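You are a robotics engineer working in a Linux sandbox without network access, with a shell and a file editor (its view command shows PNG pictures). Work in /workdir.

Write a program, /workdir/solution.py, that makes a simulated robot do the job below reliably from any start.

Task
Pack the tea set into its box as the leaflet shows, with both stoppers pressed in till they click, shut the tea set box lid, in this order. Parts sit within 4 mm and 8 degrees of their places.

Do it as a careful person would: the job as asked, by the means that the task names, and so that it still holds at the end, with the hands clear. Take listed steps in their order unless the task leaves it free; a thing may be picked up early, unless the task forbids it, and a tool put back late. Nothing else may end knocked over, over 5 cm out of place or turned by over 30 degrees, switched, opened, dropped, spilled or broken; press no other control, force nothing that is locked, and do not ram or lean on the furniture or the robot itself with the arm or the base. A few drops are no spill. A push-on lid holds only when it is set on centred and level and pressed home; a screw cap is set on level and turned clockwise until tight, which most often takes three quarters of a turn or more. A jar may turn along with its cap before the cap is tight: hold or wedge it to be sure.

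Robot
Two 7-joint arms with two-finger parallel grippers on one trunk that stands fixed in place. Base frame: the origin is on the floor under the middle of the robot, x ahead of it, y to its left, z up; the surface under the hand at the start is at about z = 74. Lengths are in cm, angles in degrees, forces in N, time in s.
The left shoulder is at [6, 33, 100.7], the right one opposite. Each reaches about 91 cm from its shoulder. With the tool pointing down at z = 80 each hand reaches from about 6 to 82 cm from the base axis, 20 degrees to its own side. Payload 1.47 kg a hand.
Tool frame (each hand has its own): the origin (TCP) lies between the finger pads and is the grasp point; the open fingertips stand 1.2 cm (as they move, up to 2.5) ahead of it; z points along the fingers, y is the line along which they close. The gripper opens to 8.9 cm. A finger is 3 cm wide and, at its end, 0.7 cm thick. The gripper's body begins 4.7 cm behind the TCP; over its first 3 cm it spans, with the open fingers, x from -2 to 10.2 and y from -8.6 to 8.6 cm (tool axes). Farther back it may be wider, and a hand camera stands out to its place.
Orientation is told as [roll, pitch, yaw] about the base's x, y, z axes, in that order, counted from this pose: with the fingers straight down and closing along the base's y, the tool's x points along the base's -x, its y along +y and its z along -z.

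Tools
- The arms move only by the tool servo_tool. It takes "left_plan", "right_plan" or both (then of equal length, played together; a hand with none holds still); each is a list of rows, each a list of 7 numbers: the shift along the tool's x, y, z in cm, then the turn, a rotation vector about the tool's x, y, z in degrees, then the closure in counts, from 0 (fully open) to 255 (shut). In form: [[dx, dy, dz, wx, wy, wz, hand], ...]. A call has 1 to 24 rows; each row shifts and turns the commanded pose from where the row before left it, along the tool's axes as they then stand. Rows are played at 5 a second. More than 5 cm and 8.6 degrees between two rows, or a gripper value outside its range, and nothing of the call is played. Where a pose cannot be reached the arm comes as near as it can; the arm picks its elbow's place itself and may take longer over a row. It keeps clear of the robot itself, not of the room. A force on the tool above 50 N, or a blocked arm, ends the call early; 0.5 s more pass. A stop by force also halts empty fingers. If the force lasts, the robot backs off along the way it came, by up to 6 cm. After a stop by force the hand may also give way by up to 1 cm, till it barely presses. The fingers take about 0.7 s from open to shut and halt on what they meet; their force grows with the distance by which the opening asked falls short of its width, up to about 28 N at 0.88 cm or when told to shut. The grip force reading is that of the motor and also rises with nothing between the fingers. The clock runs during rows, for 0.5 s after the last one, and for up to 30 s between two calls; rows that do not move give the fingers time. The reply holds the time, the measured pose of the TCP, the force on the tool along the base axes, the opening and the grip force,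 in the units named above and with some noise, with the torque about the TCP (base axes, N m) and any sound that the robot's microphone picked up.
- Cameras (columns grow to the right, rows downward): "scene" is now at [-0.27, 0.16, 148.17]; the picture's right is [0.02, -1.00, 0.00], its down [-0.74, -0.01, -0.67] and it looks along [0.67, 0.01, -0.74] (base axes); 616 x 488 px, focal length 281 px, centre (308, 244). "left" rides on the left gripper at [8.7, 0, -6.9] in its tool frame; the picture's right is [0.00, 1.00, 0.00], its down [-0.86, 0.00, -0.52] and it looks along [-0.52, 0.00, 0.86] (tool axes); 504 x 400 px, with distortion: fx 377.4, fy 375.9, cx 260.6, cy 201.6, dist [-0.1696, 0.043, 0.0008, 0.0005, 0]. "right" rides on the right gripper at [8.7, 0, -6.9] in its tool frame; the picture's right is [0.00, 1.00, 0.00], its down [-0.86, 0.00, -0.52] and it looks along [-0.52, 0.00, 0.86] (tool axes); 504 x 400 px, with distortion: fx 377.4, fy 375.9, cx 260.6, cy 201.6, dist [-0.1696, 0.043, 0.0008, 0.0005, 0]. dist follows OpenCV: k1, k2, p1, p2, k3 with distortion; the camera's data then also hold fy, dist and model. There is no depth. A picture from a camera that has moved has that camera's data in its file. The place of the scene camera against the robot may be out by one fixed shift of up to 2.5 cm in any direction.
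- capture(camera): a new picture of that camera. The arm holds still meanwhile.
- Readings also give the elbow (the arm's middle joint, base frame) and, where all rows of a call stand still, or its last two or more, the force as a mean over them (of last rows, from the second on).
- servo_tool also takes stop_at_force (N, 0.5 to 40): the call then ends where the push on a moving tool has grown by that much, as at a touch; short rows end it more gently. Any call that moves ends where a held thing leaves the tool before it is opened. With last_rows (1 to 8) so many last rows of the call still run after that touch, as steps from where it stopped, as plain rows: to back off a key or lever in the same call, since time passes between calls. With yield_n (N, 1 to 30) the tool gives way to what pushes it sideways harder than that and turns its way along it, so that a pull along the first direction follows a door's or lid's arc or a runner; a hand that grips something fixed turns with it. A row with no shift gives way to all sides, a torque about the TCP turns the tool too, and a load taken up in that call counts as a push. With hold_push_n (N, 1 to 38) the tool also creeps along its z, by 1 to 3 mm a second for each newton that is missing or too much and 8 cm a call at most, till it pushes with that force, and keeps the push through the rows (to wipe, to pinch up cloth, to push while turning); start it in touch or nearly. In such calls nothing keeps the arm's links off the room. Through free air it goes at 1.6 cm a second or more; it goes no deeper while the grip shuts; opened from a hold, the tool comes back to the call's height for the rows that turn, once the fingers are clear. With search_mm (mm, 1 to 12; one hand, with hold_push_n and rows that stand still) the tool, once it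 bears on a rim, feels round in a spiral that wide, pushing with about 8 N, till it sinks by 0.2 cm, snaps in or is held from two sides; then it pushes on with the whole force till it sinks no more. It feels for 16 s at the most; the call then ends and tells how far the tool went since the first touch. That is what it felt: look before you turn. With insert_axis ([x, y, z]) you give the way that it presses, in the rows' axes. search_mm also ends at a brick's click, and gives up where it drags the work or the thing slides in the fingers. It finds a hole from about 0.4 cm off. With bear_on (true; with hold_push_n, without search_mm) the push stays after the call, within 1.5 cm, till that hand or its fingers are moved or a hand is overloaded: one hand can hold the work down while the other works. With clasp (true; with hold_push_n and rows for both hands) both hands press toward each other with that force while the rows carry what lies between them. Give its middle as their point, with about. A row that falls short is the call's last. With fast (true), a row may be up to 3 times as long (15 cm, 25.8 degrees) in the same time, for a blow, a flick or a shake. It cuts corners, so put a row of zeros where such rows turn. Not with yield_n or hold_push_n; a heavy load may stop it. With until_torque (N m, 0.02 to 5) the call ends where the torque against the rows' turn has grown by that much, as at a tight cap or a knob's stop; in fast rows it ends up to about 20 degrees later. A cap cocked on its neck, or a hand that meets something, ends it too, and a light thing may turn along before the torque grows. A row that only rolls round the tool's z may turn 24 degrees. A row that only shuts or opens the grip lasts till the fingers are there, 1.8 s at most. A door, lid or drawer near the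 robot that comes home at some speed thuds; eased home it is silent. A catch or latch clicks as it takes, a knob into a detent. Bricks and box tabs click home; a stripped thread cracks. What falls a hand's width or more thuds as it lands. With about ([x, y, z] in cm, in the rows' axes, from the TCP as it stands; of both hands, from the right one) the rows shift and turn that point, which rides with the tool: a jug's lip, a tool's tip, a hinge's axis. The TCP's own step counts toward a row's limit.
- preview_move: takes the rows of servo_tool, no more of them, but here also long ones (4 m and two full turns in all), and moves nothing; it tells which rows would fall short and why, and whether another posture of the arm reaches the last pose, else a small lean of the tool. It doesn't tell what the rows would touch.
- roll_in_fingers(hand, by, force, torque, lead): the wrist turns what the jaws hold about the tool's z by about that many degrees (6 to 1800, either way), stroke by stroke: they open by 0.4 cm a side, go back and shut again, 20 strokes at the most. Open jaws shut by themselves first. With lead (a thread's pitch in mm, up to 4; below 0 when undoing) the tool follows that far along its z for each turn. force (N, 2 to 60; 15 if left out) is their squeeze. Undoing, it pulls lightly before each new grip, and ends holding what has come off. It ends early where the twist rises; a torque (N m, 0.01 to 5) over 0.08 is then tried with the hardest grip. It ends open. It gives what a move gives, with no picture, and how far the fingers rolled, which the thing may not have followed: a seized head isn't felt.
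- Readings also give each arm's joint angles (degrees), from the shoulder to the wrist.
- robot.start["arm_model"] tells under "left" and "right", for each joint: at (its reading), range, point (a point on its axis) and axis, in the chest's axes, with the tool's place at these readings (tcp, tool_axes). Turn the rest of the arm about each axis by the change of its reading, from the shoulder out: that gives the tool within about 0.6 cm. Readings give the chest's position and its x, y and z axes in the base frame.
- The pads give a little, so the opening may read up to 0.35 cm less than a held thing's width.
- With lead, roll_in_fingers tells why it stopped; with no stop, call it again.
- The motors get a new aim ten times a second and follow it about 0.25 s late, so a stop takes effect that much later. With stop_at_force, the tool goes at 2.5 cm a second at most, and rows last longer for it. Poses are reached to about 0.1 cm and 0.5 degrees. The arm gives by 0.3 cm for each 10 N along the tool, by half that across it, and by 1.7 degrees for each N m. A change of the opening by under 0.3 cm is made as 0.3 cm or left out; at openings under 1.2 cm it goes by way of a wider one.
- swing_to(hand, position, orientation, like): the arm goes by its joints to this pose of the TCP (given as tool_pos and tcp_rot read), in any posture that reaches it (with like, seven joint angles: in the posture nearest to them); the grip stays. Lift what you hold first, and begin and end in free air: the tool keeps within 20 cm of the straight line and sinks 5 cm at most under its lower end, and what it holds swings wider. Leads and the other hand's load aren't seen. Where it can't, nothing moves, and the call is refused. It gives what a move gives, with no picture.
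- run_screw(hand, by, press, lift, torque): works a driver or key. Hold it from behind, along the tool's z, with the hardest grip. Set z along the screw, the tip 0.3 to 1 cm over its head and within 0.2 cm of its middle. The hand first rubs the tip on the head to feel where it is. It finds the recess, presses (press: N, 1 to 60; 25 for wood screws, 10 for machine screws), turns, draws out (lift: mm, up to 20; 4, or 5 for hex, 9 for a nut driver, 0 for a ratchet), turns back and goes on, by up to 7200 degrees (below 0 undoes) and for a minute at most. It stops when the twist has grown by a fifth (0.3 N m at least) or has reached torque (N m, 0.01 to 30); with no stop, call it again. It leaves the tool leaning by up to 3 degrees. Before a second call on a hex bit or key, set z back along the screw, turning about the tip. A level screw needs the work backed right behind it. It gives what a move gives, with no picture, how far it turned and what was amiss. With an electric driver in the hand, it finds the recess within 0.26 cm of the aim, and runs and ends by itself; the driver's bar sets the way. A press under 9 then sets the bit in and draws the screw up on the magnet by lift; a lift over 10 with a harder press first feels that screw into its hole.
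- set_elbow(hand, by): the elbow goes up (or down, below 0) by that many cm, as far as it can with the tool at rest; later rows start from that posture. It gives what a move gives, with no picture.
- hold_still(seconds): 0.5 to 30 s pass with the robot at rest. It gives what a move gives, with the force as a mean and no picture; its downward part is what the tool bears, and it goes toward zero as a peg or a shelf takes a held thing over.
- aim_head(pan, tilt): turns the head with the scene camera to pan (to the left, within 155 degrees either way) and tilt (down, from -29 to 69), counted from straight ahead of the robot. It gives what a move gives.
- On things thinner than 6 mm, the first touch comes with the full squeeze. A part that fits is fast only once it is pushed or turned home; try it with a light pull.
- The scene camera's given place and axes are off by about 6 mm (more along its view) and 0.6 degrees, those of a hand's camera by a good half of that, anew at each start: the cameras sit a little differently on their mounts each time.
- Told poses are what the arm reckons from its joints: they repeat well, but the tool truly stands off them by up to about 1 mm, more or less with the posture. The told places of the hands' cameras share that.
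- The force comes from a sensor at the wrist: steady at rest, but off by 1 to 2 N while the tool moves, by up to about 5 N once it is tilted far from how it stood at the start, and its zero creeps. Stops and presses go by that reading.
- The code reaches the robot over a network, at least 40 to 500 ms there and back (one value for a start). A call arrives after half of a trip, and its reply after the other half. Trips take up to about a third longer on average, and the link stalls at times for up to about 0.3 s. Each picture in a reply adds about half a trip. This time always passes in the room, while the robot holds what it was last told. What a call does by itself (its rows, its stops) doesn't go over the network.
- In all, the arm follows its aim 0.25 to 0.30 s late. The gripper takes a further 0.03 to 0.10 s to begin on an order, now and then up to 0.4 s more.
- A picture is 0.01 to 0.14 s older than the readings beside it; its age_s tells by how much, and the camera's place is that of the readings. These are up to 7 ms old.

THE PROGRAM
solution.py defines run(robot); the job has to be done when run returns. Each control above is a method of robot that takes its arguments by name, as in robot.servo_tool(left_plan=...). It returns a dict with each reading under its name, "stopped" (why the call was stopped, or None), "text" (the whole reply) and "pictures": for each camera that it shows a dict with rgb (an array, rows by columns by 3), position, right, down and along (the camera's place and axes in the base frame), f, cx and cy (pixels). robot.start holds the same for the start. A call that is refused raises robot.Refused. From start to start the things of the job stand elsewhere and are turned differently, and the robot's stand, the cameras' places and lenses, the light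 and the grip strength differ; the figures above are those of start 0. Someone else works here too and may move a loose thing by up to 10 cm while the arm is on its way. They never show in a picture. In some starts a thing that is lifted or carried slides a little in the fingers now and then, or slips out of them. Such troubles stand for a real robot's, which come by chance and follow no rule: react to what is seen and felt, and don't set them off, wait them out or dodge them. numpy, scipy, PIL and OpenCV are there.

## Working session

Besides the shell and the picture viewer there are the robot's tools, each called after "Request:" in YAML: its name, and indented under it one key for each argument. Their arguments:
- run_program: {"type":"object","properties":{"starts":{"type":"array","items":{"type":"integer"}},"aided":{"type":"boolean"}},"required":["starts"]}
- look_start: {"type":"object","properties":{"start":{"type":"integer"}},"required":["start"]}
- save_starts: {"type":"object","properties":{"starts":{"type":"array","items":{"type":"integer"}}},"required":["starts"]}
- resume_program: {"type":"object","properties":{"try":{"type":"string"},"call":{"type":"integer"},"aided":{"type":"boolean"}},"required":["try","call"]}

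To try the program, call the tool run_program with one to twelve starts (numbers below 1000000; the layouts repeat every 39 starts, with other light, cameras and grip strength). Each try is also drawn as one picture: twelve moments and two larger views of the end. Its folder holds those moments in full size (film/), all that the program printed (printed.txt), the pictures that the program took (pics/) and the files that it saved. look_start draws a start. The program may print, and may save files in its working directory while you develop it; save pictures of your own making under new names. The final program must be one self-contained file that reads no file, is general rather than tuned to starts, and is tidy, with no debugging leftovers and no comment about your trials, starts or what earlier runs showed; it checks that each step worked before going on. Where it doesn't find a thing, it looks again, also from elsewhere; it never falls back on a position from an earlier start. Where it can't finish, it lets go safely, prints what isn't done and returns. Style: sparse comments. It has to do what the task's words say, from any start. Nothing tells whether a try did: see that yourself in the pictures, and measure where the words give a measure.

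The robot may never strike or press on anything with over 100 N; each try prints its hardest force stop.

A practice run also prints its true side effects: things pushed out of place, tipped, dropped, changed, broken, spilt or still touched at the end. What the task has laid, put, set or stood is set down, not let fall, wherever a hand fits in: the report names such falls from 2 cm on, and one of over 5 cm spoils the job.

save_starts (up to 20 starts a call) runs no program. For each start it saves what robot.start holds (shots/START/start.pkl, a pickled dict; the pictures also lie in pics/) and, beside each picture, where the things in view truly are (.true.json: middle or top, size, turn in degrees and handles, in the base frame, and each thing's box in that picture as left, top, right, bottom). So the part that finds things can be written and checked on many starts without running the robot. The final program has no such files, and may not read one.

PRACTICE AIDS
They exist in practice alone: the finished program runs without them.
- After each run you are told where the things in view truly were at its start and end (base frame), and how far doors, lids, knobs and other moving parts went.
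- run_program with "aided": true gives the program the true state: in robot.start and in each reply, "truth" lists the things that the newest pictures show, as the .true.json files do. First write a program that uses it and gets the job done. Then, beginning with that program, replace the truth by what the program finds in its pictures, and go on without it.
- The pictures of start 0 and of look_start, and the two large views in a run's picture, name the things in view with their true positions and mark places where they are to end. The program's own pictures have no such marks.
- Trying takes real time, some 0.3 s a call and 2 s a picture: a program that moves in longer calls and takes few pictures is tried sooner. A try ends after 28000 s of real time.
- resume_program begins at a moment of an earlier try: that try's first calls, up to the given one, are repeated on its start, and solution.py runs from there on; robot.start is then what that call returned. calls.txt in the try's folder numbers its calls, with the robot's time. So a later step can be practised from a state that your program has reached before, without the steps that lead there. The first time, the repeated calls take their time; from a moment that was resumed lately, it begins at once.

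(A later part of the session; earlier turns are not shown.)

```bash
cd /workdir/dev; sed -n 140,200p ../src/a_models.py; cat > d6.py <<'EOF'
from pics import *
P=pics('045_start50')
ims=[]
for i,p in enumerate(P[:12]):
    c=Canvas(p,1)
    if p['side']!='scene':
        v=mkview(p);v.solids=box_solids(P[12]['box'],108)
        around = apply(P[12]['box'], outline(rectangle(-23, 23, -16, 11, 0), 1, True)[:, 0])
        px=v.project(around[v.shows(around)])
        c.dots(px,(0,0,255),1.5)
        t=View(p['pic']).sample(px)[:,:2]
        print(i,p['side'],p['balance'],len(px),np.nanmedian(t,0) if len(px) else None)
        ims.append(cv2.resize(c.out(i),(420,333)))
sheet(ims,4)
EOF
./py d6.py
```

```text
# ---------------------------------------------------------------- the things

# Ranges of hue, saturation and brightness (in logs of the channels' ratios), counted from the table's.
ANY = (-999, 999)
GLARE, MIRRORED_BOX = (ANY, (0, 0.13), (0.15, 9)), ((110, 190), (0.1, 0.7), (-1.3, -0.45))
COLOURS = {
    'celadon': [((0, 56), (0.1, 0.4), ANY)],
    'orange': [((124, 152), (0.42, 1.4), ANY)],
    'clay': [((143, 167), (0.14, 0.45), (-1.3, -0.1))],
    'bamboo': [((110, 128), (0.33, 0.78), ANY)],
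    'white': [((70, 140), (0.035, 0.17), (-0.25, 9)), GLARE],
    'black': [(ANY, (0, 0.13), (-9, -0.25)), MIRRORED_BOX],
    'gloss': [(ANY, (0, 0.3), (-1.25, -0.3)), MIRRORED_BOX],
    'glare': [GLARE],
    'mesh': [(ANY, (0, 0.11), (-0.5, 9))],
    'leaf': [((50, 115), (0.15, 0.7), ANY), GLARE],
    'shade': [(ANY, ANY, (-9, -0.2))],
    'hollow': [(ANY, (0, 0.15), (-9, -0.85))],
}
NO_EDGES = np.zeros((0, 2, 3))


@dataclass(eq=False)
class Kind:
    name: str
    colour: str
    profile: list               # (radius, height) from the foot up
    width: float                # between the pads
    tips: float                 # height of the fingertips over the foot
    contact: float              # height at which the pads bear
    heart: tuple                # (radius, height, colour) of a telling patch on top
    rings: list = ()            # (radius, height) of edges inside the silhouette
    marks: np.ndarray = None    # edges that show how it is turned
    period: int = 0             # turn after which it looks the same, 0 if round
    askew: dict = None          # the cost of each allowed heading of the grip against its x axis
    lobes: list = ()            # (x, radius, foot, top) of what stands out from the body
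    cloud: np.ndarray = None
    tubes: list = ()

    def __post_init__(self):
        self.r, self.z = np.array(self.profile, float).T
        self.radius, self.height = self.r.max(), self.z.max()
        self.askew = self.askew or dict.fromkeys(range(0, 360, 15), 0)
        self.round, self.belly = self.cloud is None, self.z[self.r == self.radius].max()
        self.body = np.vstack([circle(r, z, 56) for r, z in self.profile]) if self.round else self.cloud
        # The upright walls of the black glaze mirror the table, so only what lies above them shows.
        self.cloud = self.body[self.body[:, 2] >= self.belly * (self.colour == 'black')]
        self.patch = ('hollow', self.height) if self.heart[2] == 'hollow' else (self.colour, self.cloud[:, 2].mean())
        self.inner = np.concatenate([NO_EDGES] + [outline(circle(r, z)) for r, z in self.rings])
        self.marks = NO_EDGES if self.marks is None else self.marks
        self.columns = np.array([(0, self.radius, 0, self.height), *self.lobes])
        self.hull = np.vstack([circle(r, z, 8, (x, 0)) for x, r, *ends in self.columns for z in ends] + [(0, 0, 0)])
        self.extent = np.abs(self.hull[:, 0]).max()


def pot_tubes():
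    """Middle line and radius of the handle and of the spout."""
    a = np.linspace(60, 275, 24)
    handle = np.c_[-4.1 + 1.23 * cos(a), 0 * a, 2.88 + 1.32 * sin(a), 0 * a + 0.42]
    return [handle, np.linspace((3.45, 0, 3.75, 0.78), (3.95, 0, 4.45, 0.36), 5)]
0 right [0. 0.] 0 None
1 left [0. 0.] 0 None
3 left [0. 0.] 88 [ 0.05 -0.08]
4 left [0. 0.] 12 [ 0.05 -0.08]
5 left [0. 0.] 70 [ 0.05 -0.08]
6 left [0. 0.] 31 [ 0.05 -0.08]
7 right [0. 0.] 81 [ 0.01 -0.04]
8 right [0. 0.] 3 [ 0.01 -0.04]
9 right [0. 0.] 88 [ 0.01 -0.04]
10 right [0. 0.] 27 [ 0.01 -0.04]
11 right [-0.12  0.05] 40 [ 0.01 -0.04]
```

View /workdir/dev/v.png

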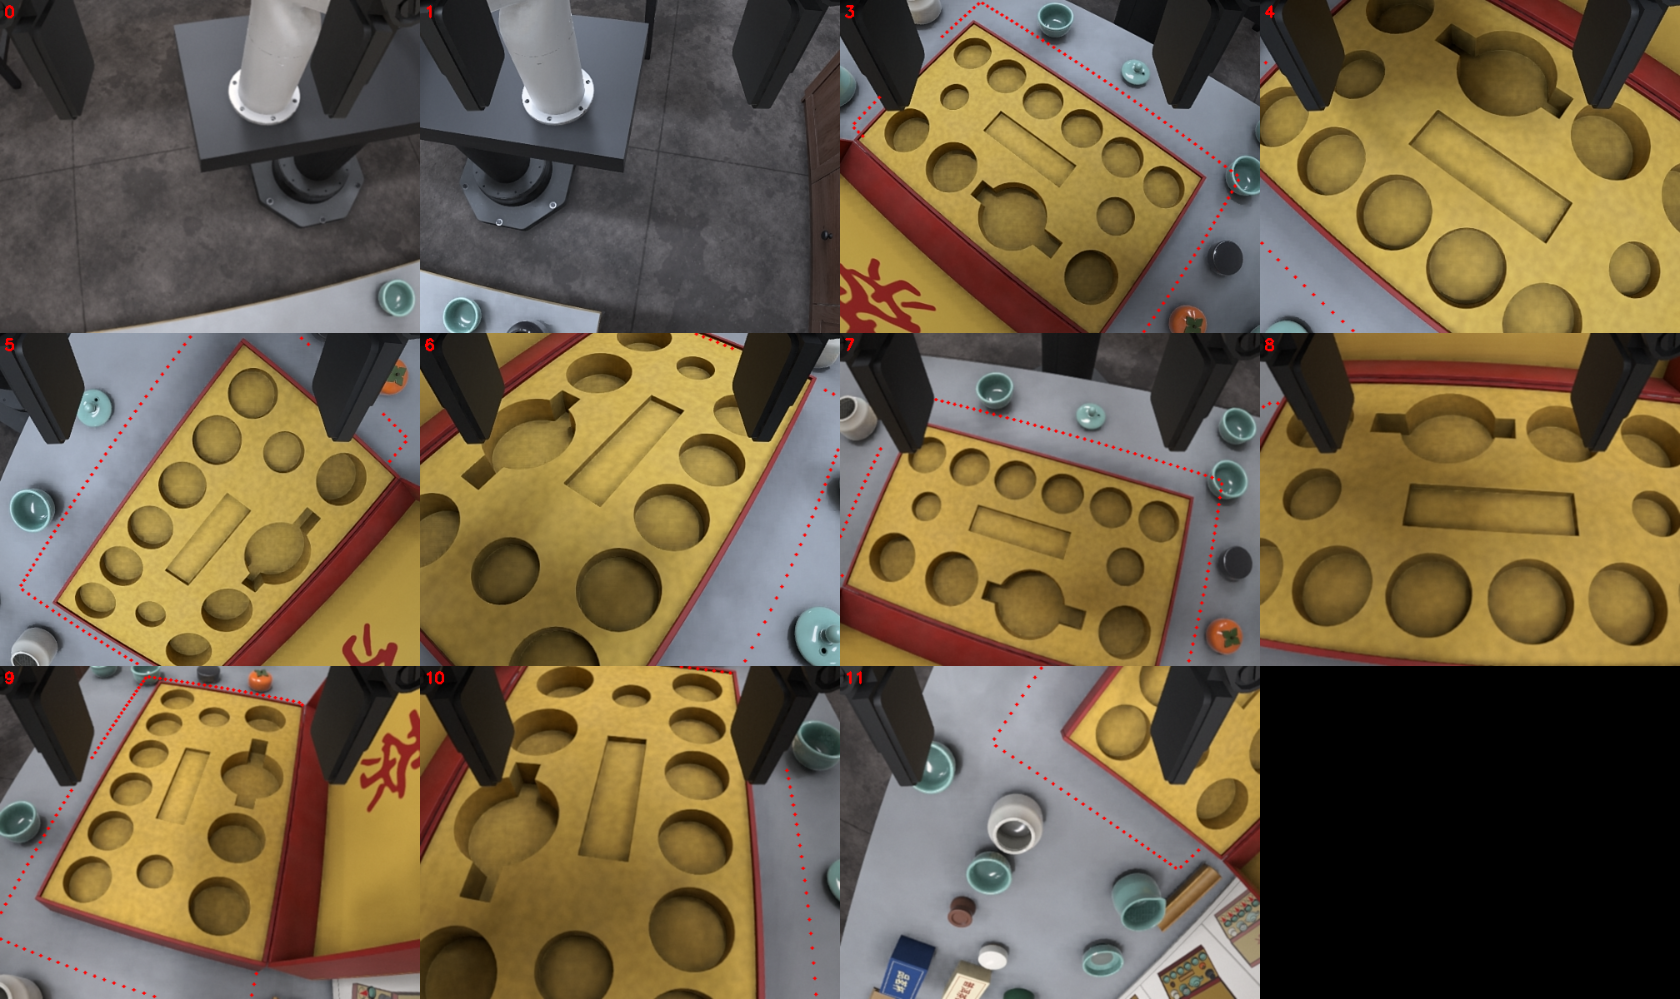

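```bash
cd /workdir/dev; cat > d7.py <<'EOF'
from pics import *
import os
for run in sorted(glob.glob('/workdir/runs/04[45]*')+glob.glob('/workdir/runs/02[79]*')):
    if not os.path.exists(run+'/pics.pkl'): continue
    P=pics(os.path.basename(run))
    for side in SIDES:
        cal=[p for p in P if p['side']==side and 'calibrate' in p['who']]
        later=[p for p in P if p['side']==side and 'calibrate' not in p['who'] and p['balance'] is not None and np.any(p['balance'])]
        if not cal or not later: continue
        box=later[0]['box']; out=[]
        for cutn,neutral in ((1,9),(0,9),(0,0.2)):
            t=[]
            for p in cal:
                v=mkview(dict(p,balance=None),later[0]['eye']);v.solids=box_solids(box,108)[cutn:]
                around = apply(box, outline(rectangle(-23, 23, -16, 11, 0), 1, True)[:, 0])
                t.append(v.sample(v.project(around[v.shows(around)]))[:,:2])
            t=np.vstack(t); t=t[norm(t)<neutral]
            out.append((len(t),np.nanmedian(t,0).round(3).tolist()))
        print(os.path.basename(run),side,np.round(later[0]['balance'],3),[(n,np.round(m,3).tolist()) for n,m in out])
EOF
./py d7.py 2>&1 | sed 's/0000000[0-9]*//g; s/9999999[0-9]*/9/g'
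```

```text
027_start42 left [-0.   -0.01] [(306, [-0.156, 0.02]), (177, [-0.003, -0.015]), (153, [-0.002, -0.016])]
027_start42 right [-0.06  0.01] [(287, [-0.068, 0.025]), (171, [-0.059, 0.015]), (169, [-0.059, 0.015])]
027_start44 left [ 0.02 -0.02] [(315, [0.013, -0.013]), (198, [0.019, -0.02]), (187, [0.019, -0.021])]
027_start44 right [ 0.01 -0.  ] [(334, [0.001, 0.047]), (216, [0.01, -0.005]), (176, [0.011, -0.007])]
027_start47 left [0. 0.] [(309, [-0.002, 0.008]), (214, [0.003, 0.003]), (211, [0.003, 0.003])]
027_start47 right [-0.    0.03] [(301, [-0.011, 0.032]), (181, [-0.003, 0.026]), (170, [-0.003, 0.026])]
027_start51 left [-0.01  0.03] [(318, [-0.019, 0.036]), (196, [-0.014, 0.024]), (184, [-0.014, 0.024])]
027_start51 right [-0.04  0.05] [(278, [-0.236, 0.525]), (154, [-0.039, 0.049]), (128, [-0.037, 0.047])]
027_start53 left [-0.01  0.01] [(322, [-0.02, 0.068]), (203, [-0.012, 0.01]), (170, [-0.013, 0.007])]
027_start53 right [-0. -0.] [(334, [-0.012, 0.065]), (219, [-0.005, -0.0]), (173, [-0.005, -0.002])]
027_start64 left [-0.01  0.01] [(322, [-0.018, 0.019]), (206, [-0.014, 0.015]), (194, [-0.014, 0.015])]
027_start64 right [-0. -0.] [(279, [-0.072, 0.016]), (155, [-0.0, -0.001]), (143, [0.0, -0.001])]
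027_start69 left [ 0.03 -0.04] [(546, [0.022, -0.03]), (352, [0.026, -0.035]), (331, [0.025, -0.035])]
027_start72 left [-0.03  0.  ] [(320, [-0.034, 0.011]), (203, [-0.031, 0.003]), (195, [-0.031, 0.003])]
027_start72 right [-0.02  0.  ] [(260, [-0.036, 0.017]), (144, [-0.016, 0.002]), (138, [-0.015, 0.001])]
029_start42 left [-0.07  0.01] [(301, [-0.21, 0.017]), (173, [-0.002, -0.015]), (149, [-0.001, -0.017])]
029_start42 right [-0.07  0.03] [(281, [-0.07, 0.025]), (167, [-0.056, 0.015]), (165, [-0.056, 0.015])]
029_start44 left [ 0.01 -0.01] [(317, [0.013, -0.01]), (199, [0.019, -0.02]), (188, [0.019, -0.021])]
029_start44 right [0.   0.04] [(332, [0.003, 0.045]), (216, [0.009, -0.006]), (177, [0.01, -0.007])]
029_start48 left [-0.04  0.04] [(316, [-0.037, 0.029]), (199, [-0.03, 0.011]), (188, [-0.03, 0.01])]
029_start48 right [-0.01  0.04] [(290, [-0.009, 0.034]), (173, [-0.001, 0.003]), (166, [-0.001, 0.003])]
029_start49 left [-0.01 -0.03] [(323, [-0.008, -0.03]), (208, [-0.004, -0.033]), (200, [-0.004, -0.034])]
029_start49 right [ 0.02 -0.04] [(303, [0.024, -0.04]), (173, [0.032, -0.044]), (170, [0.032, -0.044])]
029_start50 left [ 0.05 -0.08] [(324, [0.05, -0.08]), (199, [0.054, -0.083]), (189, [0.054, -0.084])]
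029_start50 right [-0.12  0.07] [(325, [-0.185, 0.083]), (202, [0.01, -0.042]), (158, [0.012, -0.043])]
029_start53 left [-0.02  0.07] [(324, [-0.021, 0.07]), (205, [-0.012, 0.011]), (171, [-0.014, 0.008])]
029_start53 right [-0.01  0.06] [(333, [-0.013, 0.063]), (218, [-0.005, -0.0]), (171, [-0.004, -0.003])]
029_start64 left [-0.02  0.02] [(317, [-0.018, 0.019]), (204, [-0.015, 0.015]), (190, [-0.014, 0.014])]
029_start64 right [-0.03  0.01] [(284, [-0.048, 0.014]), (159, [-0.001, -0.002]), (147, [-0.0, -0.002])]
029_start69 left [ 0.02 -0.03] [(289, [0.023, -0.031]), (190, [0.026, -0.035]), (177, [0.026, -0.036])]
029_start69 right [0.02 0.03] [(259, [0.022, 0.026]), (141, [0.028, -0.032]), (135, [0.028, -0.032])]
044_start42 left [-0.08  0.01] [(307, [-0.087, 0.014]), (178, [-0.002, -0.015]), (154, [-0.001, -0.016])]
044_start42 right [-0.07  0.03] [(286, [-0.068, 0.022]), (171, [-0.058, 0.015]), (169, [-0.058, 0.015])]
044_start54 left [-0.04  0.02] [(261, [-0.039, 0.021]), (187, [-0.037, 0.019]), (181, [-0.036, 0.018])]
044_start54 right [ 0.02 -0.02] [(279, [0.023, -0.019]), (175, [0.027, -0.024]), (172, [0.027, -0.024])]
044_start65 left [-0.03  0.06] [(287, [-0.021, 0.027]), (178, [-0.011, 0.003]), (154, [-0.009, 0.002])]
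044_start65 right [ 0.   -0.01] [(351, [0.001, -0.014]), (246, [0.004, -0.02]), (217, [0.005, -0.021])]
045_start42 left [-0.07  0.01] [(305, [-0.209, 0.019]), (175, [-0.002, -0.015]), (151, [-0.001, -0.016])]
045_start42 right [-0.07  0.03] [(286, [-0.07, 0.024]), (170, [-0.059, 0.015]), (168, [-0.059, 0.014])]
045_start50 left [ 0.05 -0.08] [(323, [0.05, -0.081]), (199, [0.054, -0.083]), (189, [0.054, -0.084])]
045_start50 right [-0.12  0.05] [(322, [-0.183, 0.059]), (202, [0.01, -0.042]), (158, [0.012, -0.043])]
045_start53 left [-0.02  0.07] [(326, [-0.02, 0.067]), (208, [-0.013, 0.01]), (173, [-0.013, 0.008])]
045_start53 right [-0.01  0.06] [(338, [-0.013, 0.066]), (221, [-0.005, -0.001]), (175, [-0.005, -0.002])]
045_start54 left [-0.04  0.02] [(264, [-0.039, 0.021]), (192, [-0.037, 0.018]), (185, [-0.036, 0.018])]
045_start54 right [ 0.02 -0.02] [(274, [0.023, -0.02]), (174, [0.026, -0.024]), (171, [0.027, -0.024])]
045_start64 left [-0.02  0.02] [(314, [-0.018, 0.019]), (203, [-0.014, 0.015]), (192, [-0.014, 0.015])]
045_start64 right [-0.01  0.01] [(279, [-0.051, 0.01]), (155, [-0.001, -0.002]), (145, [-0.001, -0.002])]
045_start65 left [-0.02  0.03] [(285, [-0.018, 0.022]), (183, [-0.011, 0.003]), (156, [-0.01, 0.002])]
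045_start65 right [ 0.   -0.01] [(354, [0.002, -0.014]), (249, [0.005, -0.021]), (219, [0.005, -0.022])]
045_start69 left [ 0.02 -0.03] [(285, [0.023, -0.031]), (188, [0.026, -0.036]), (175, [0.025, -0.036])]
045_start69 right [0.02 0.03] [(258, [0.022, 0.015]), (141, [0.028, -0.032]), (136, [0.028, -0.033])]
045_start76 left [-0.03  0.03] [(322, [-0.029, 0.032]), (206, [-0.024, 0.02]), (200, [-0.023, 0.019])]
045_start76 right [-0.03  0.02] [(281, [-0.032, 0.022]), (173, [-0.026, 0.016]), (169, [-0.026, 0.016])]
```

```bash
cd /workdir; cat src/f_plan.py
```

```text
# ---------------------------------------------------------------- planning

LEANS = (0, 20, 70, 90)     # at which a toppled part is let go, the first that can be reached
TILTS = np.array([0, 12, 24, 36, 48, 60, -12.0])
TRUNK = np.array([(x, y, z, 8) for x, y in ((6, 33), (6, -33), (2, 0)) for z in (78, 88, 98)], float)


def hand_balls(opening, load):
    """The hand with what it holds, and with the leeway that each of its pieces needs."""
    balls = np.r_[finger_balls(opening), BODY_BALLS]
    balls[:, 3] += np.clip(0.12 * (-1 - balls[:, 2]), 0, 1)
    return np.r_[balls, np.c_[apply(load.pose, load.kind.hull), np.full(len(load.kind.hull), 0.05)]] if load else balls


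def grip_state(kind, pose, heading, tilt):
    """Tool states at which the pads bear on the part at the height of its contact."""
    s, c = np.abs(sin(tilt)) + 1e-6, cos(tilt)
    h = np.maximum(kind.contact - kind.tips, 1.2 * s)
    x = np.minimum(h / (2 * s) - 1.5, 0) * np.sign(tilt)
    z = tip_ahead(kind.width) - np.where(h < 3 * s, h / 2, h - 1.5 * s) / c
    states = np.c_[np.zeros((len(tilt), 3)), heading, tilt]
    R = tool_frame(states)
    return shifted(states, apply(pose, (0, 0, kind.contact)) - R[:, :3, 0] * x[:, None] - R[:, :3, 2] * z[:, None])


@dataclass
class Way:
    """How one arm takes a part and where it brings it."""
    cost: float
    arm: Arm
    take: np.ndarray
    put: np.ndarray
    short: float                # how far over its place the part has to be let go


@dataclass
class LidMove:
    """How one arm leads the lid from one angle to another."""
    cost: float
    arm: Arm
    handle: Handle
    stance: np.ndarray          # heading against the box, and the handle's place across the pad
    angles: np.ndarray
    tilts: np.ndarray
    shy: float = 0              # by how much the fingers stay back, after they touched the lid
    idle: np.ndarray = None     # the force that the free hand reads

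    def state(self, box, angle):
        order = np.argsort(self.angles)
        options = np.array([[*self.stance, np.interp(angle, self.angles[order], self.tilts[order])]])
        return self.arm.chain.unwound(backed_off(lid_pinch(box, angle, self.handle, options)[0], self.shy))

    def reversed(self):
        return replace(self, angles=self.angles[::-1], tilts=self.tilts[::-1])


def pinch(point, heading, width, options):
    """States that have the point just behind the fingertips, for options (turn, place across the pad, tilt)."""
    states = np.c_[np.zeros((len(options), 3)), heading + options[:, 0], options[:, 2]]
    R = tool_frame(states)
    return shifted(states, point - R[:, :3, 0] * options[:, 1:2] - R[:, :3, 2] * (tip_ahead(width) - 0.5))


def lid_pinch(box, angle, handle, options):
    return pinch(apply(lid_frame(box, angle), handle.point), yaw_of(box), handle.width, options)


def upright_tilt(held):
    """The tool's tilt at which a part, given by its pose in the tool frame, stands upright."""
    return np.degrees(np.arctan2(held[0, 2], -held[2, 2]))


def lazy_path(length, passable, budget):
    """A short path from node 0 to node 1, for which only so many edges are tried."""
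    length, known = length + 0.8, {}
    while len(known) < budget:
        before, path = dijkstra(length, indices=0, return_predecessors=True)[1], [1]
        while path[0] > 0:
            path.insert(0, int(before[path[0]]))
        if path[0] < 0:
            break
        for i, j in itertools.pairwise(path):
            if (i, j) not in known:
                known[i, j] = passable(i, j)
            if not known[i, j]:
                for node in (i, j):
                    longer = length[node] > 0.7 * length[i, j]
                    length[node, longer] += 0.05
                    length[longer, node] += 0.05
                length[i, j] = np.inf
                break
        else:
            return path
    return None


@contextmanager
def moved(part, pose):
    was, part.pose = part.pose, pose
    try:
        yield
    finally:
        part.pose = was


class Planner:
    def __init__(self, world, arms):
        self.world, self.arms = world, arms
        self.parked = {arm: arm.balls(arm.posture_at(arm.home)) for arm in arms}
        self.holds = {}         # the arms that hold the lid, with the room they take up
        self.setbacks = []      # (arm, state) at which something went wrong
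        self.random = np.random.default_rng(0)

    def robot_balls(self, arm):
        return np.vstack([TRUNK] + [taken for other, taken in {**self.parked, **self.holds}.items() if other is not arm])

    def hand_room(self, arm, poses, opening, load, ignore=None):
        balls = hand_balls(opening, load)
        return self.world.gaps(apply(poses, balls[:, :3]), balls[:, 3], self.robot_balls(arm), ignore)

    def link_room(self, arm, joints, lenience=0):
        other_arm = self.robot_balls(arm)[len(TRUNK):] - [0, 0, 0, lenience]
        return self.world.gaps(*arm.chain.balls(joints), other_arm) - 1

    def room(self, arm, states, opening, load=None, ignore=None, least=0.0):
        """The clearance at each state, negative where it collides or is out of reach."""
        gap = self.hand_room(arm, tool_frame(states), opening, load, ignore)
        free = np.flatnonzero(gap > least)
        if len(free):
            joints, reached = arm.chain.solve(states[free])
            gap[free] = np.where(reached, np.minimum(gap[free], self.link_room(arm, joints)), -1)
        return gap

    def route(self, arm, goal):
        """Postures from where the arm is to the goal, with a free swing from each to the next."""
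        ends = np.array([arm.state, arm.chain.unwound(goal)])
        stops = [arm.posture, arm.posture_at(ends[1])]

        def clearance(joints, poses):
            return np.minimum(self.hand_room(arm, poses, arm.opening, arm.load), self.link_room(arm, joints, 2.5))

        end_poses = np.array([stop[1] for stop in stops])
        slack, margin = clearance(np.array([stop[0] for stop in stops]), end_poses) - 0.15, 1.5

        def needed(poses):
            away = norm(((poses[:, None] - end_poses) * [4, 4, 4, 1]).reshape(len(poses), 2, 16))
            return np.minimum((slack + 0.15 * away).min(1), margin)

        def free(a, b):
            joints, poses = arm.chain.sweep(a, b)
            path = poses[:, :3, 3]
            return (norm(path - np.linspace(path[0], path[-1], len(path))).max() < 17
                    and path[:, 2].min() > min(path[0, 2], path[-1, 2]) - 4
                    and (clearance(joints, poses) > needed(poses)).all())

        if free(*stops):
            return stops[1:]
        lid = cuboid(lid_frame(self.world.box, self.world.angle), (-HALF_X - 5, HALF_X + 5), (-9, 2 * HALF_Y + 4), (0, LID_DEPTH))
        for count, shyness, margin in ((150, 0.1, 1.5), (300, 0.03, 1.5), (0, 0, 1.2), (300, 0, 0.8), (500, 0, 0.8)):
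            states = np.vstack([self.waypoints(ends, count, arm.load is not None), *arm.trail[-12:] * (arm.load is None)])
            states = states[self.room(arm, states, arm.opening, arm.load) > needed(tool_frame(states))]
            nodes = stops + list(zip(arm.chain.solve(states)[0], tool_frame(states)) if len(states) else ())
            joints, places = np.array([node[0] for node in nodes]), np.r_[ends, states][:, :3]
            length = np.abs(joints[:, None] - joints).max(2) + 0.02 * norm(places[:, None] - places)
            length += 20 * ~np.array([in_sight(place, places, [lid]) for place in places])
            # A load is carried low, where a slip does least harm.
            height = np.maximum(places[:, 2] - ends[0, 2] - 1, 0) * shyness * (arm.load is not None)
            if path := lazy_path(length * (1 + height[:, None] + height), lambda i, j: free(nodes[i], nodes[j]), 300 + count):
                return [nodes[k] for k in path[1:]]
        raise Mishap('no free way for the hand')

    def waypoints(self, ends, count, level):
        share = self.random.random((count, 1))
        turned = np.clip(share + self.random.normal(0, 0.6, (count, 1)), 0, 1)
        nodes = ends[0] + np.c_[share, share, share, turned, turned] * (ends[1] - ends[0])
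        noise = self.random.normal(size=(count, 5)) * self.random.choice([3, 8, 18], (count, 1))
        noise[:, 2] = np.abs(noise[:, 2]) * self.random.choice([0.2, 1.3], count)
        nodes += noise * [1, 1, 1, 2, 0 if level else 1]
        near = [move for end in ends for d in (1.5, 3, 5, 9, 15, 24, 34) for move in (shifted(end, UP * d), backed_off(end, d))]
        return np.r_[nodes[nodes[:, 0] > 24], near]

    def misgivings(self, arm, states):
        return 3 * sum(norm((states - state) * [1, 1, 1, 0.1, 0.15]) < 3.5 for other, state in self.setbacks if other is arm)

    def grips(self, arm, part, pose, may_drop):
        """For each heading and tilt: the tool state, its cost, and how far it has to stay above."""
        kind = part.kind
        options = grid(list(kind.askew), TILTS)
        states = arm.chain.unwound(grip_state(kind, pose, yaw_of(pose) + options[:, 0], options[:, 1]))
        cost, short = np.repeat([*kind.askew.values()], len(TILTS)) + 0.0, np.zeros(len(states))
        for height in (HOVER, 2.5, 1.2, 0.9, 0.6, 0.3, 0):
            alive = np.flatnonzero(np.isfinite(cost) & (short == 0))
            if len(alive):
                lifted = shifted(states[alive], UP * height)
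                gap = self.room(arm, lifted, part.gape, ignore=part)
                if height < 1:
                    gap = np.minimum(gap, self.hand_room(arm, tool_frame(lifted), kind.width, None, part))
                stop = (gap <= 0.08) & (height < 0.7) & may_drop
                short[alive[stop]] = height + 0.3
                cost[alive] += np.where(stop | (gap > 0.08), -0.25 * np.clip(gap, 0, 1.5), np.inf)
        wrist = norm(backed_off(states, 24.7)[:, :3] - arm.chain.shoulder)
        twist = np.abs(states[:, 3] - arm.chain.azimuth(states))
        cost += (0.025 * np.abs(options[:, 1]) + 2 * short + 0.08 * np.maximum(wrist - 58, 0)
                 + 0.02 * np.maximum(twist - 130, 0))
        cost += np.inf if part.toppled else self.misgivings(arm, states)
        shape = (-1, len(TILTS))
        return states.reshape(*shape, 5), cost.reshape(shape), short.reshape(shape)

    def way(self, part, target, arms):
        """The best way to bring the part to the target pose in one grip, or None."""
        kind, ways = part.kind, []
        askew = np.array(list(kind.askew))
        mismatch = np.where(wrap(askew[:, None] - askew, kind.period or 15) == 0, 0, np.inf)
        for arm in arms:
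            takes, taking, shy = self.grips(arm, part, part.pose, not self.world.on_table(part.at))
            if np.isfinite(taking).any():
                puts, putting, short = self.grips(arm, part, target, kind not in STOPPERS)
                away = np.abs(takes - arm.state)
                taking += 0.002 * away[..., 3] + 0.3 * (away[..., 3:].max(-1) > 8) + 0.4 * (norm(arm.state - arm.home) < 5)
                cost = taking[:, None] + putting + mismatch[..., None] + 0.003 * np.abs(takes[:, None, :, 3] - puts[..., 3])
                a, b, t = np.unravel_index(cost.argmin(), cost.shape)
                if np.isfinite(cost[a, b, t]):
                    take, put = shifted(takes[a, t], UP * shy[a, t]), shifted(puts[b, t], UP * shy[a, t])
                    ways.append(Way(cost[a, b, t], arm, take, put, max(short[b, t] - shy[a, t], 0)))
        return min(ways, key=lambda way: way.cost, default=None)

    def taking_cost(self, part, arms):
        return min(self.grips(arm, part, part.pose, False)[1].min() for arm in arms)

    def staging(self, part, arms, seat):
        """A place on the table to which these arms can bring the part, and from which it can be packed."""
        world = self.world
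        takers = [arm for arm in arms if self.taking_cost(part, [arm]) < np.inf]
        for spot, turn in itertools.product(world.free_spots(part) if takers else (), range(0, part.kind.period or 1, 45)):
            target = frame(spot, yaw_of(world.box) + turn)
            if all(norm(state[:2] - spot[:2]) > 4 for _, state in self.setbacks) and self.way(part, target, takers):
                with self.supposing(LID_OPEN, {}), moved(part, target):
                    if self.way(part, world.seat_pose(seat), self.arms):
                        return target
        return None

    def righting(self, part, arms):
        """The best way to set a toppled part on its foot or else to lay it within reach, or None."""
        kind, axis = part.kind, part.pose[:3, 2]
        options = grid(range(0, 360, 180 if norm(axis[:2]) > 0.15 else 30), (-0.9, 0, 0.9), np.arange(-42, 70, 6))
        grips = pinch(apply(part.pose, UP * kind.belly), bearing(axis), part.width, options)
        places = np.array([(*spot, heading) for spot in self.world.free_spots(part) for heading in range(0, 360, 30)])

        def costs(arm, states, slack):
            gap = np.minimum(*(self.room(arm, shifted(states, UP * h), part.gape, ignore=part) for h in (slack, HOVER)))
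            return np.where(gap > 0.1, self.misgivings(arm, states) - np.minimum(gap, 1), np.inf)

        for lean in LEANS if len(places) and part.toppled else ():
            ways = []
            for arm in arms:
                takes = arm.chain.unwound(grips)
                for take, taking in zip(takes, costs(arm, takes, 0) + np.abs(options[:, 1]) + 0.02 * np.abs(takes[:, 4] - 12)):
                    held = inverse(tool_frame(take)) @ part.pose
                    tilt = upright_tilt(held) - np.copysign(lean, upright_tilt(held))
                    if taking < np.inf and -44 < tilt < 70 and taking < 1 + min((way.cost for way in ways), default=9):
                        puts = np.c_[0 * places[:, :3], places[:, 3], np.full(len(places), tilt)]
                        poses = tool_frame(puts) @ held
                        body = apply(poses, kind.body[::4])
                        puts = arm.chain.unwound(shifted(puts, places[:, :3] - np.c_[body.mean(1)[:, :2], body[..., 2].min(1)]))
                        outward = (poses[:, :2, 2] * (places[:, :2] - arm.chain.shoulder[:2])).sum(1)
                        cost = (taking + costs(arm, puts, 0.6) + 0.02 * abs(tilt - 12) + 0.05 * outward
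                                + norm((puts - take)[:, :4] * [0.04, 0.04, 0, 0.008]) + np.linspace(0, 1.5, len(places)))
                        ways += [Way(cost.min(), arm, take, puts[cost.argmin()], 0)] * bool(cost.min() < np.inf)
            if ways:
                return min(ways, key=lambda way: way.cost)
        return None

    def towing(self, part, arms):
        """For a scoop that lies across the reach: an arm, and the states in which its shut fingers tow it.

        They hook one end round, or, where they cannot get behind it, stroke it nearer by its top.
        """
        def unhindered(poses):
            middle = apply(poses, grid(np.linspace(-4.5, 4.5, 5), [0], [2.5]))
            return poses[np.minimum.accumulate(self.world.gaps(middle, np.full(5, 1.2), TRUNK, part)) > 0]

        options = []
        for end, arm in itertools.product((1, -1), arms if part.kind is SCOOP else ()):
            far = np.sign(part.pose[:3, 1] @ (part.at - arm.chain.shoulder))
            poses, costs = unhindered(np.array([part.pose @ frame((-5 * end, 0, 0), -far * end * a) @ frame((5 * end, 0, 0))
                                                for a in range(0, 56, 5)])), []
            for pose in poses:
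                with moved(part, pose):
                    costs.append(min(self.taking_cost(part, [arm]), 5))
            paths = [(np.mean(costs[last - 2:last + 2]) + 0.1 * last, apply(poses[:last + 1], [(4 * end, 2 * far, 1.5)])[:, 0], 1.15)
                     for last in range(3, len(poses)) if costs[last] < 5]
            if len(unhindered(part.pose[None] @ frame((0, -2.2 * far, 0)))):
                paths.append((9, apply(part.pose, [(4 * end, (0.8 - d) * far, 1.5) for d in range(5)]), 0.7))
            for cost, path, dip in paths:
                if (states := self.towing_states(part, arm, path, dip)) is not None:
                    options.append((cost + self.misgivings(arm, states[1]), arm, states))
        return min(options, key=lambda option: option[0])[1:] if options else None

    def towing_states(self, part, arm, path, dip):
        """States that lower the near face of the shut fingers onto the path and lead it along, or None."""
        tilts, path = np.arange(14, 53, 2), np.r_[path[:1] + UP * HOVER, path]
        face = np.c_[0 * tilts - 1.5, 0 * tilts, tip_ahead(0) - dip / cos(tilts)]
        for swivel in (0, 20, -20, 40, -40):
            states = np.c_[np.zeros((len(tilts), 3)), 0 * tilts + bearing(part.at - arm.chain.shoulder) + swivel, tilts]
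            states = np.array([shifted(states, point - apply(tool_frame(states), face[:, None])[:, 0]) for point in path])
            free = self.room(arm, states.reshape(-1, 5), 0, ignore=part).reshape(len(path), -1) > 0.1
            choice = np.where(free, np.abs(tilts - 34), np.inf).argmin(1)
            if free.any(1).all() and np.abs(np.diff(tilts[choice])).max() < 7:
                return states[np.arange(len(path)), choice]
        return None

    @contextmanager
    def supposing(self, angle, holds):
        before = self.world.angle, self.holds
        self.world.angle, self.holds = angle, holds
        try:
            yield
        finally:
            self.world.angle, self.holds = before

    def lid_move(self, arm, handle, start, end, holds):
        """The best way to lead the lid down by this handle, or None; at the start other arms may hold it."""
        tilts, angles = np.arange(-20, 91, 4), np.linspace(start, end, min(10, 1 + (start - end) // 4))
        options = grid((90,) if handle.follows else (90, -90), handle.places, tilts)
        change = np.abs(tilts[:, None] - tilts - 4 * handle.follows)
        history, costs = [], options[:, 1].reshape(-1, len(tilts))**4 + 15 / handle.point[1]
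        for angle in angles:
            states = arm.chain.unwound(lid_pinch(self.world.box, angle, handle, options))
            with self.supposing(angle, holds if angle == start else {}):
                gap = self.room(arm, states, handle.gape)
                if angle in (start, end):
                    gap[self.room(arm, backed_off(states, HOVER), handle.gape) < 0.1] = -1
            reach = np.maximum(norm(backed_off(states, 24.7)[:, :3] - arm.chain.shoulder) - 58, 0)
            here = 0.015 * reach + 1.5 * np.maximum(0.5 - gap, 0) + self.misgivings(arm, states)
            here = np.where(gap > 0.12, here, np.inf).reshape(costs.shape)
            total = costs[:, None, :] + np.where(change < 13, (0.02 if handle.follows else 0.003) * change**2, np.inf)
            history.append(total.argmin(2))
            costs = total.min(2) + here
            if not np.isfinite(costs).any():
                return None
        row, column = np.unravel_index(costs.argmin(), costs.shape)
        columns = [column]
        for choice in history[:0:-1]:
            columns.insert(0, choice[row, columns[0]])
        return LidMove(costs.min(), arm, handle, options[row * len(tilts), :2], angles, tilts[columns])

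    def taken_up(self, move):
        """The room that the arm takes up at the end of its move."""
        return {move.arm: move.arm.balls(move.arm.posture_at(move.state(self.world.box, move.angles[-1])))}

    def lid_moves(self, arms, end):
        """Moves after which one of these arms has the lid at this angle by its tab.

        Where the tab of the open lid is too far off, the other arm first brings it nearer by the lid's side.
        """
        plans = [[move] for arm in arms if (move := self.lid_move(arm, TAB, LID_OPEN, end, {}))]
        for (helper, arm), side, angle in itertools.product(itertools.permutations(self.arms), LID_SIDES, (92, 84, 68, 60)):
            if arm in arms and all(len(plan) > 1 for plan in plans):
                first = self.lid_move(helper, side, LID_OPEN, angle, {})
                if second := first and self.lid_move(arm, TAB, angle, end, self.taken_up(first)):
                    plans.append([first, second])
        return min(plans, key=lambda plan: sum(move.cost for move in plan), default=[])

    def lowerings(self):
        """Ways to get the lid out of the way: its moves, the angle, and the arm that holds it there."""
        for arm, angle in itertools.product(self.arms, (20, 45)):
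            if moves := self.lid_moves([arm], angle):
                yield moves, angle, self.taken_up(moves[-1])
```

```bash
cd /workdir; sed -n 200,350p src/a_models.py; cat src/b_arm.py | sed -n 95,228p
```

```text
    return [handle, np.linspace((3.45, 0, 3.75, 0.78), (3.95, 0, 4.45, 0.36), 5)]


def pitcher_marks():
    """The outer and the inner edge of the rim, with the lip."""
    a = np.arange(-180, 180, 4)
    lip = np.exp(-(a / 18)**2)
    return np.r_[outline(np.c_[-(2.6 + 0.51 * lip) * cos(a), -(2.6 + 0.51 * lip) * sin(a), 0 * a + 5.15]),
                 outline(np.c_[-2.25 * cos(a), -2.25 * sin(a), 5.11 - 0.79 * lip][::-1])]


def pet_marks():
    corners = [(1.42, 0, 2.7), (0.8, 0.46, 2.75), (0.54, 0.54, 2.75), (0.46, 0.8, 2.75)]
    return outline(np.vstack([apply(frame(turn=a), corners) for a in range(0, 360, 90)]), 0.3)


def caddy(colour):
    return Kind(f'{colour} caddy', colour, [(2.0, 0), (2.67, 0.67), (2.77, 1.0), (2.77, 3.3), (2.73, 3.56),
                                            (2.0, 4.5), (2.0, 5.0)], 5.45, 2.7, 3.1,
                (1.3, 5.0, 'hollow' if colour == 'black' else 'shade'), [(1.66, 5.0)])


def stopper(colour):
    return Kind(f'{colour} stopper', colour, [(1.3, 0), (1.55, 0.8), (2.05, 0.82), (2.05, 1.97), (1.98, 2.05),
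                                              (1.0, 2.2)], 4.05, 1.05, 1.7,
                (1.0, 2.2, 'gloss' if colour == 'black' else 'glare'))


SIDEWAYS = {a + b: 1.2 * (abs(b) > 30) for a in (0, 180) for b in (-45, -30, 0, 30, 45)}
POT = Kind('pot', 'celadon', [(1.9, 0), (2.95, 0.57), (3.53, 1.59), (3.65, 2.5), (3.45, 3.33), (3.06, 4.0),
                              (2.14, 4.76)], 7.2, 2.3, 2.55, (1.3, 4.54, 'shade'), [(1.7, 4.54)],
           outline(circle(0.21, 4.55, 10, (4.04, 0))), 360, SIDEWAYS, [(-4.75, 1.0, 1.2, 4.6), (3.4, 1.0, 2.0, 4.8)],
           tubes=pot_tubes())
PITCHER = Kind('pitcher', 'celadon', [(2.04, 0), (2.86, 0.97), (2.91, 1.25), (2.91, 2.53), (2.5, 4.2), (2.61, 5.1),
                                      (2.5, 5.25)], 5.2, 4.2, 4.9, (1.5, 5.07, 'shade'), [(2.25, 5.07)],
               pitcher_marks(), 360, SIDEWAYS)
STRAINER = Kind('strainer', 'celadon', [(1.62, 0), (1.98, 0.95), (2.91, 1.14), (2.97, 2.3), (2.8, 2.43)],
                5.9, 1.2, 2.0, (0.9, 0.94, 'mesh'), [(1.67, 0.94)])
POT_LID = Kind('pot lid', 'celadon', [(1.45, 0), (1.6, 0.65), (2.01, 0.78), (2.02, 0.9), (1.7, 1.2), (0.4, 1.5),
                                      (0.56, 2.15), (0.38, 2.6), (0.1, 2.74)], 1.15, 1.6, 2.15, (1.4, 1.3, 'celadon'), (),
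               outline(circle(0.16, 1.33, 8, (1.02, 0))), 360)
CUP = Kind('cup', 'celadon', [(1.3, 0), (2.05, 0.67), (2.26, 1.15), (2.38, 2.4), (2.55, 2.8), (2.45, 2.94)],
           5.05, 1.95, 2.7, (1.0, 1.5, 'celadon'))
PET = Kind('tea pet', 'orange', [(1.36, 0), (1.84, 0.35), (2.0, 0.6), (2.03, 1.3), (1.95, 1.95), (1.83, 2.19),
                                 (1.1, 2.44)], 4.0, 1.05, 1.45, (0.55, 2.75, 'leaf'), (), pet_marks(), 90)
REST = Kind('lid rest', 'clay', [(1.57, 0), (1.66, 0.3), (1.68, 0.6), (1.4, 1.6), (1.58, 2.48), (1.52, 2.58)],
            3.1, 1.4, 2.3, (0.7, 2.6, 'clay'))
SCOOP = Kind('scoop', 'bamboo', [(1.5, 0), (1.5, 1.5)], 3.0, 0.65, 1.25, (0.8, 0.5, 'bamboo'),
             period=180, askew={0: 0, 180: 0}, lobes=[(x, 1.7, 0, 1.5) for x in (-4.4, -2.2, 2.2, 4.4)],
             cloud=np.array([(x, 1.5 * cos(a), 1.5 - 1.5 * sin(a)) for x in (-5.5, 5.5) for a in range(0, 181, 15)]))
WHITE_CADDY, BLACK_CADDY = caddy('white'), caddy('black')
STOPPERS = WHITE_STOPPER, BLACK_STOPPER = stopper('white'), stopper('black')
# Leans at which a part that has fallen may come to rest, besides upright and upside down.
SIDE_RESTS = {WHITE_CADDY: [90], BLACK_CADDY: [90], PITCHER: [96], REST: [92], PET: [98], POT_LID: [134],
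              WHITE_STOPPER: [47, 90], BLACK_STOPPER: [47, 90]}
FAINT = {BLACK_CADDY: 1.35, BLACK_STOPPER: 1.12, POT: 1.15}    # makes up for edges that hardly show

# The box: origin on the table under its middle, y toward the hinge.
HALF_X, HALF_Y, RIM, FOAM = 18.2, 11.2, 3.7, 3.38
LID_DEPTH, LID_WALL, LID_OPEN = 4.5, 0.45, 108
LEAFLET = np.array([(-21, -9.65, 0), (21, -9.65, 0), (21, 5.7, 26.5), (-21, 5.7, 26.5)])     # its printed face


@dataclass(eq=False)
class Seat:
    kind: Kind
    at: tuple                   # of the part's foot, in the box or on its host
    radius: float = 0           # of the pocket
    host: Kind = None


SEATS = [Seat(WHITE_CADDY, (13.7, 6, 0.8), 2.865), Seat(BLACK_CADDY, (-13.7, 6, 0.8), 2.865),
         Seat(PITCHER, (6.1, 6, 0.8), 3.03), Seat(POT, (-3, 6, 0.8), 3.785),
         Seat(WHITE_STOPPER, (0, 0, 4.2), host=WHITE_CADDY), Seat(BLACK_STOPPER, (0, 0, 4.2), host=BLACK_CADDY),
         Seat(STRAINER, (0, 0, 4.2), host=PITCHER), Seat(POT_LID, (0, 0, 3.85), host=POT),
         Seat(REST, (12, -0.9, 2.2), 1.82), Seat(SCOOP, (0.5, -1.3, 2.8)), Seat(PET, (-12, -0.9, 2.2), 2.16),
         *[Seat(CUP, (5.85 * (i - 2.5), -7.1, 1.9), 2.48) for i in range(6)]]
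KINDS = list(dict.fromkeys(seat.kind for seat in SEATS))


def box_edges():
    pockets = np.concatenate([outline(circle(s.radius, FOAM, 40, s.at)) for s in SEATS if s.radius])
    slot = (np.abs(pockets[:, 0, 0] + 3) < 4) & (np.abs(pockets[:, 0, 1] - 6) < 1.5)
    return np.r_[pockets[~slot], outline(rectangle(-5.14, 6.14, -2.94, 0.34, FOAM), 0.4),
                 outline([(-6.9, 7.05, FOAM), (-9.1, 7.05, FOAM), (-9.1, 4.95, FOAM), (-6.9, 4.95, FOAM)], 0.4, False)]


BOX_EDGES = box_edges()
WALL_EDGES = outline(rectangle(0.4 - HALF_X, HALF_X - 0.4, 0.4 - HALF_Y, HALF_Y - 0.4, FOAM)[::-1], 1.0)
LID_EDGES = np.concatenate([outline([(-HALF_X, 2 * HALF_Y, z), (HALF_X, 2 * HALF_Y, z)], 0.6, False) for z in (0, LID_DEPTH)])


def lid_frame(box, angle):
    """Origin on the hinge, y away from it along the lid, z out through the lid's top."""
    return box @ frame((0, HALF_Y, RIM), (-angle, 0, 0)) @ frame(turn=180)


@dataclass
class Handle:
    """A place at which the lid can be pinched, along its hinge."""
    point: tuple
    width: float
    places: tuple               # where across the pad the point may lie
    follows: bool               # whether the hand should turn with the lid, or let it pivot in the fingers

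    @property
    def gape(self):
        return self.width + 1.6


TAB = Handle((0, 23.55, 0.3), 3.2, (-1.2, -0.95, -0.5, 0, 0.5, 0.95), False)
LID_SIDES = [Handle((x * (HALF_X - LID_WALL / 2), y, 0.9), LID_WALL, (0,), True) for x in (1, -1) for y in (9, 12, 15, 19)]


@dataclass(eq=False)
class Part:
    kind: Kind
    pose: np.ndarray
    votes: dict = field(default_factory=dict)
    trust: float = 0            # how sure it is that it stands there
    weight: float = 0           # how well its place was seen
    turn_weight: float = 0      # how well its turn was seen
    seat: Seat = None

    @property
    def sure(self):
        return self.trust > 0.5 or self.seat is not None

    @property
    def at(self):
        return self.pose[:3, 3]

    @property
    def toppled(self):
        return lean_of(self.pose) > 12

    @property
    def width(self):
        return 2 * self.kind.radius if self.toppled else self.kind.width

    @property
    def gape(self):
        return min(self.width + LEEWAY, OPEN)

    def columns(self):
        """The room that it takes up, as upright cylinders (middle of the top, radius)."""
        if not self.toppled:
            return [(apply(self.pose, (x, 0, top)), r) for x, r, _, top in self.kind.columns]
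        points = apply(self.pose, self.kind.body)
        top = np.r_[points[:, :2].mean(0), points[:, 2].max()]
        return [(top, norm((points - top)[:, :2]).max())]
            q += step * np.minimum(1, 0.5 / (np.abs(step).max(1, keepdims=True) + 1e-9))
        inside = (q > self.range[:, 0] + 0.12) & (q < self.range[:, 1] - 0.12)
        return q, (norm(error) < 0.005) & inside.all(1) & (q[:, 3] > 0.62) & (q[:, 5] > 0.2)

    def balls(self, q):
        """Balls along the upper arm, forearm and wrist."""
        points = self.forward(q)[2]
        share = np.linspace(0, 1, 8)[:, None]
        centres = np.concatenate([points[:, None, 1] + share[3:] * (points[:, None, 3] - points[:, None, 1]),
                                  points[:, None, 3] + share[1:] * (points[:, None, 5] - points[:, None, 3])], 1)
        return centres, np.full(centres.shape[1], 6.5)

    def sweep(self, a, b):
        """Joint angles and tool poses on a swing from one (joints, pose) to another."""
        count = 2 + int(norm((b[0] - a[0]) * [70, 70, 50, 55, 30, 30, 14]) / 1.5)
        share = np.linspace(0, 1, count)[:, None]
        q = a[0] + share * (b[0] - a[0])
        tcp, R = self.forward(q)[:2]
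        poses = np.tile(np.eye(4), (count, 1, 1))
        poses[:, :3, :3] = R
        poses[:, :3, 3] = tcp + (1 - share) * (a[1][:3, 3] - tcp[0]) + share * (b[1][:3, 3] - tcp[-1])
        return q, poses


class Arm:
    def __init__(self, robot, side):
        self.robot, self.side, self.reading = robot, side, robot.start
        self.chain = Chain(robot.start, side)
        self.home = np.array([28, 48 * SIDES[side], 112, 10 * SIDES[side], 10.0])
        self.aimed, self.opening, self.load, self.trail = self.pose, OPEN, None, []
        self.sounds = ''
        self.eye, self.balance, self.wide_view = np.zeros(6), np.zeros(2), None

    def read(self, name):
        return np.array(self.reading[f'{self.side}_{name}'], float)

    @property
    def pose(self):
        T = frame(self.read('tool_pos'))
        T[:3, :3] = Rotation.from_euler('xyz', self.read('tcp_rot'), degrees=True).as_matrix() @ DOWN
        return T

    @property
    def state(self):
        T = self.pose
        return self.chain.unwound([*T[:3, 3], bearing(T[:2, 1]) + 90, np.degrees(np.arctan2(T[2, 0], -T[2, 2]))])

    @property
    def posture(self):
        return np.radians(self.read('joint angles')), self.pose

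    def wrench(self, about):
        """The force on the tool, and its torque about a point in N cm."""
        force = self.read('wrist_force')
        return np.array([force, 100 * self.read('moment') + np.cross(self.pose[:3, 3] - about, force)])

    def posture_at(self, state):
        return self.chain.solve(state[None])[0][0], tool_frame(state)

    def balls(self, posture):
        """The room that the arm takes up."""
        links, radii = self.chain.balls(posture[0][None])
        hand = np.r_[BODY_BALLS, [(0, y, -2, 4) for y in (-2.5, 2.5)]]
        return np.r_[np.c_[links[0], radii + 1.5], np.c_[apply(posture[1], hand[:, :3]), hand[:, 3] + 1.5]]

    def swing(self, posture):
        """Move by the joints, or in rows along the same path. Gives the reason if the move was stopped."""
        joints, T = posture
        self.trail.append(self.state)
        try:
            self.reading = self.robot.swing_to(
                hand=self.side, position=T[:3, 3].tolist(), like=np.degrees(joints).tolist(),
                orientation=Rotation.from_matrix(T[:3, :3] @ DOWN).as_euler('xyz', degrees=True).tolist())
        except self.robot.Refused:
            return self.follow(np.r_[self.chain.sweep(self.posture, posture)[1][1:], [T]])
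        self.aimed = self.pose if self.reading['stopped'] else T
        return self.reading['stopped']

    def play(self, rows, **options):
        closure = float(np.clip(255 * (1 - self.opening / OPEN), 0, 255))
        plan = [[*map(float, row), closure] for row in rows]
        self.reading = self.robot.servo_tool(**{f'{self.side}_plan': plan}, **options)
        self.sounds += ''.join(line for line in self.reading['text'].splitlines() if line.startswith('heard'))
        if self.reading['stopped']:
            self.aimed = self.pose
        return self.reading['stopped']

    def follow(self, poses, **options):
        """Move through the poses. Gives the reason if the move was stopped."""
        for first in range(0, len(poses), 23):
            rows = []
            for goal in poses[first:first + 23]:
                row = twist(inverse(self.aimed) @ goal)
                rows.append(row / max(1, norm(row[:3]) / 4.9, norm(row[3:]) / 8.5))
                self.aimed = self.aimed @ frame(rows[-1][:3], rows[-1][3:])
            if stopped := self.play(rows + [np.zeros(6)], **options):
                return stopped
            if norm(twist(inverse(self.aimed) @ self.pose) * [1, 1, 1, 0.2, 0.2, 0.2]) > 0.6:
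                self.aimed = self.pose
        return None

    def line(self, goal, step=1.0, **options):
        return self.follow(tool_frame(between(self.state, self.chain.unwound(goal), step, 4)), **options)

    def align(self, goal):
        """Come to rest exactly at the goal."""
        for _ in range(2):
            if stopped := self.line(goal):
                return stopped
            if norm(twist(inverse(self.aimed) @ self.pose) * [1, 1, 1, 0.1, 0.1, 0.1]) < 0.13:
                break
            self.play(np.zeros((1, 6)))
            self.aimed = self.pose
        return None

    def grip(self, opening):
        if abs(opening - self.opening) > 0.01:
            self.opening = opening
            self.play(np.zeros((1, 6)))

    def let_go(self):
        self.grip(min(self.opening + SQUEEZE + LEEWAY, OPEN))
        self.load = None
        self.line(shifted(self.state, UP * HOVER))

    def holds_load(self):
        return self.load is not None and self.read('opening') > self.opening + 0.3

    def look(self):
        view = View(self.robot.capture(camera=self.side)['pictures'][self.side], self.balance)
        view.mount(self.eye)
        balls = finger_balls(float(self.read('opening')))
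        view.cover_balls(apply(self.pose, balls[:, :3]), balls[:, 3] + 0.15)
        return view
```

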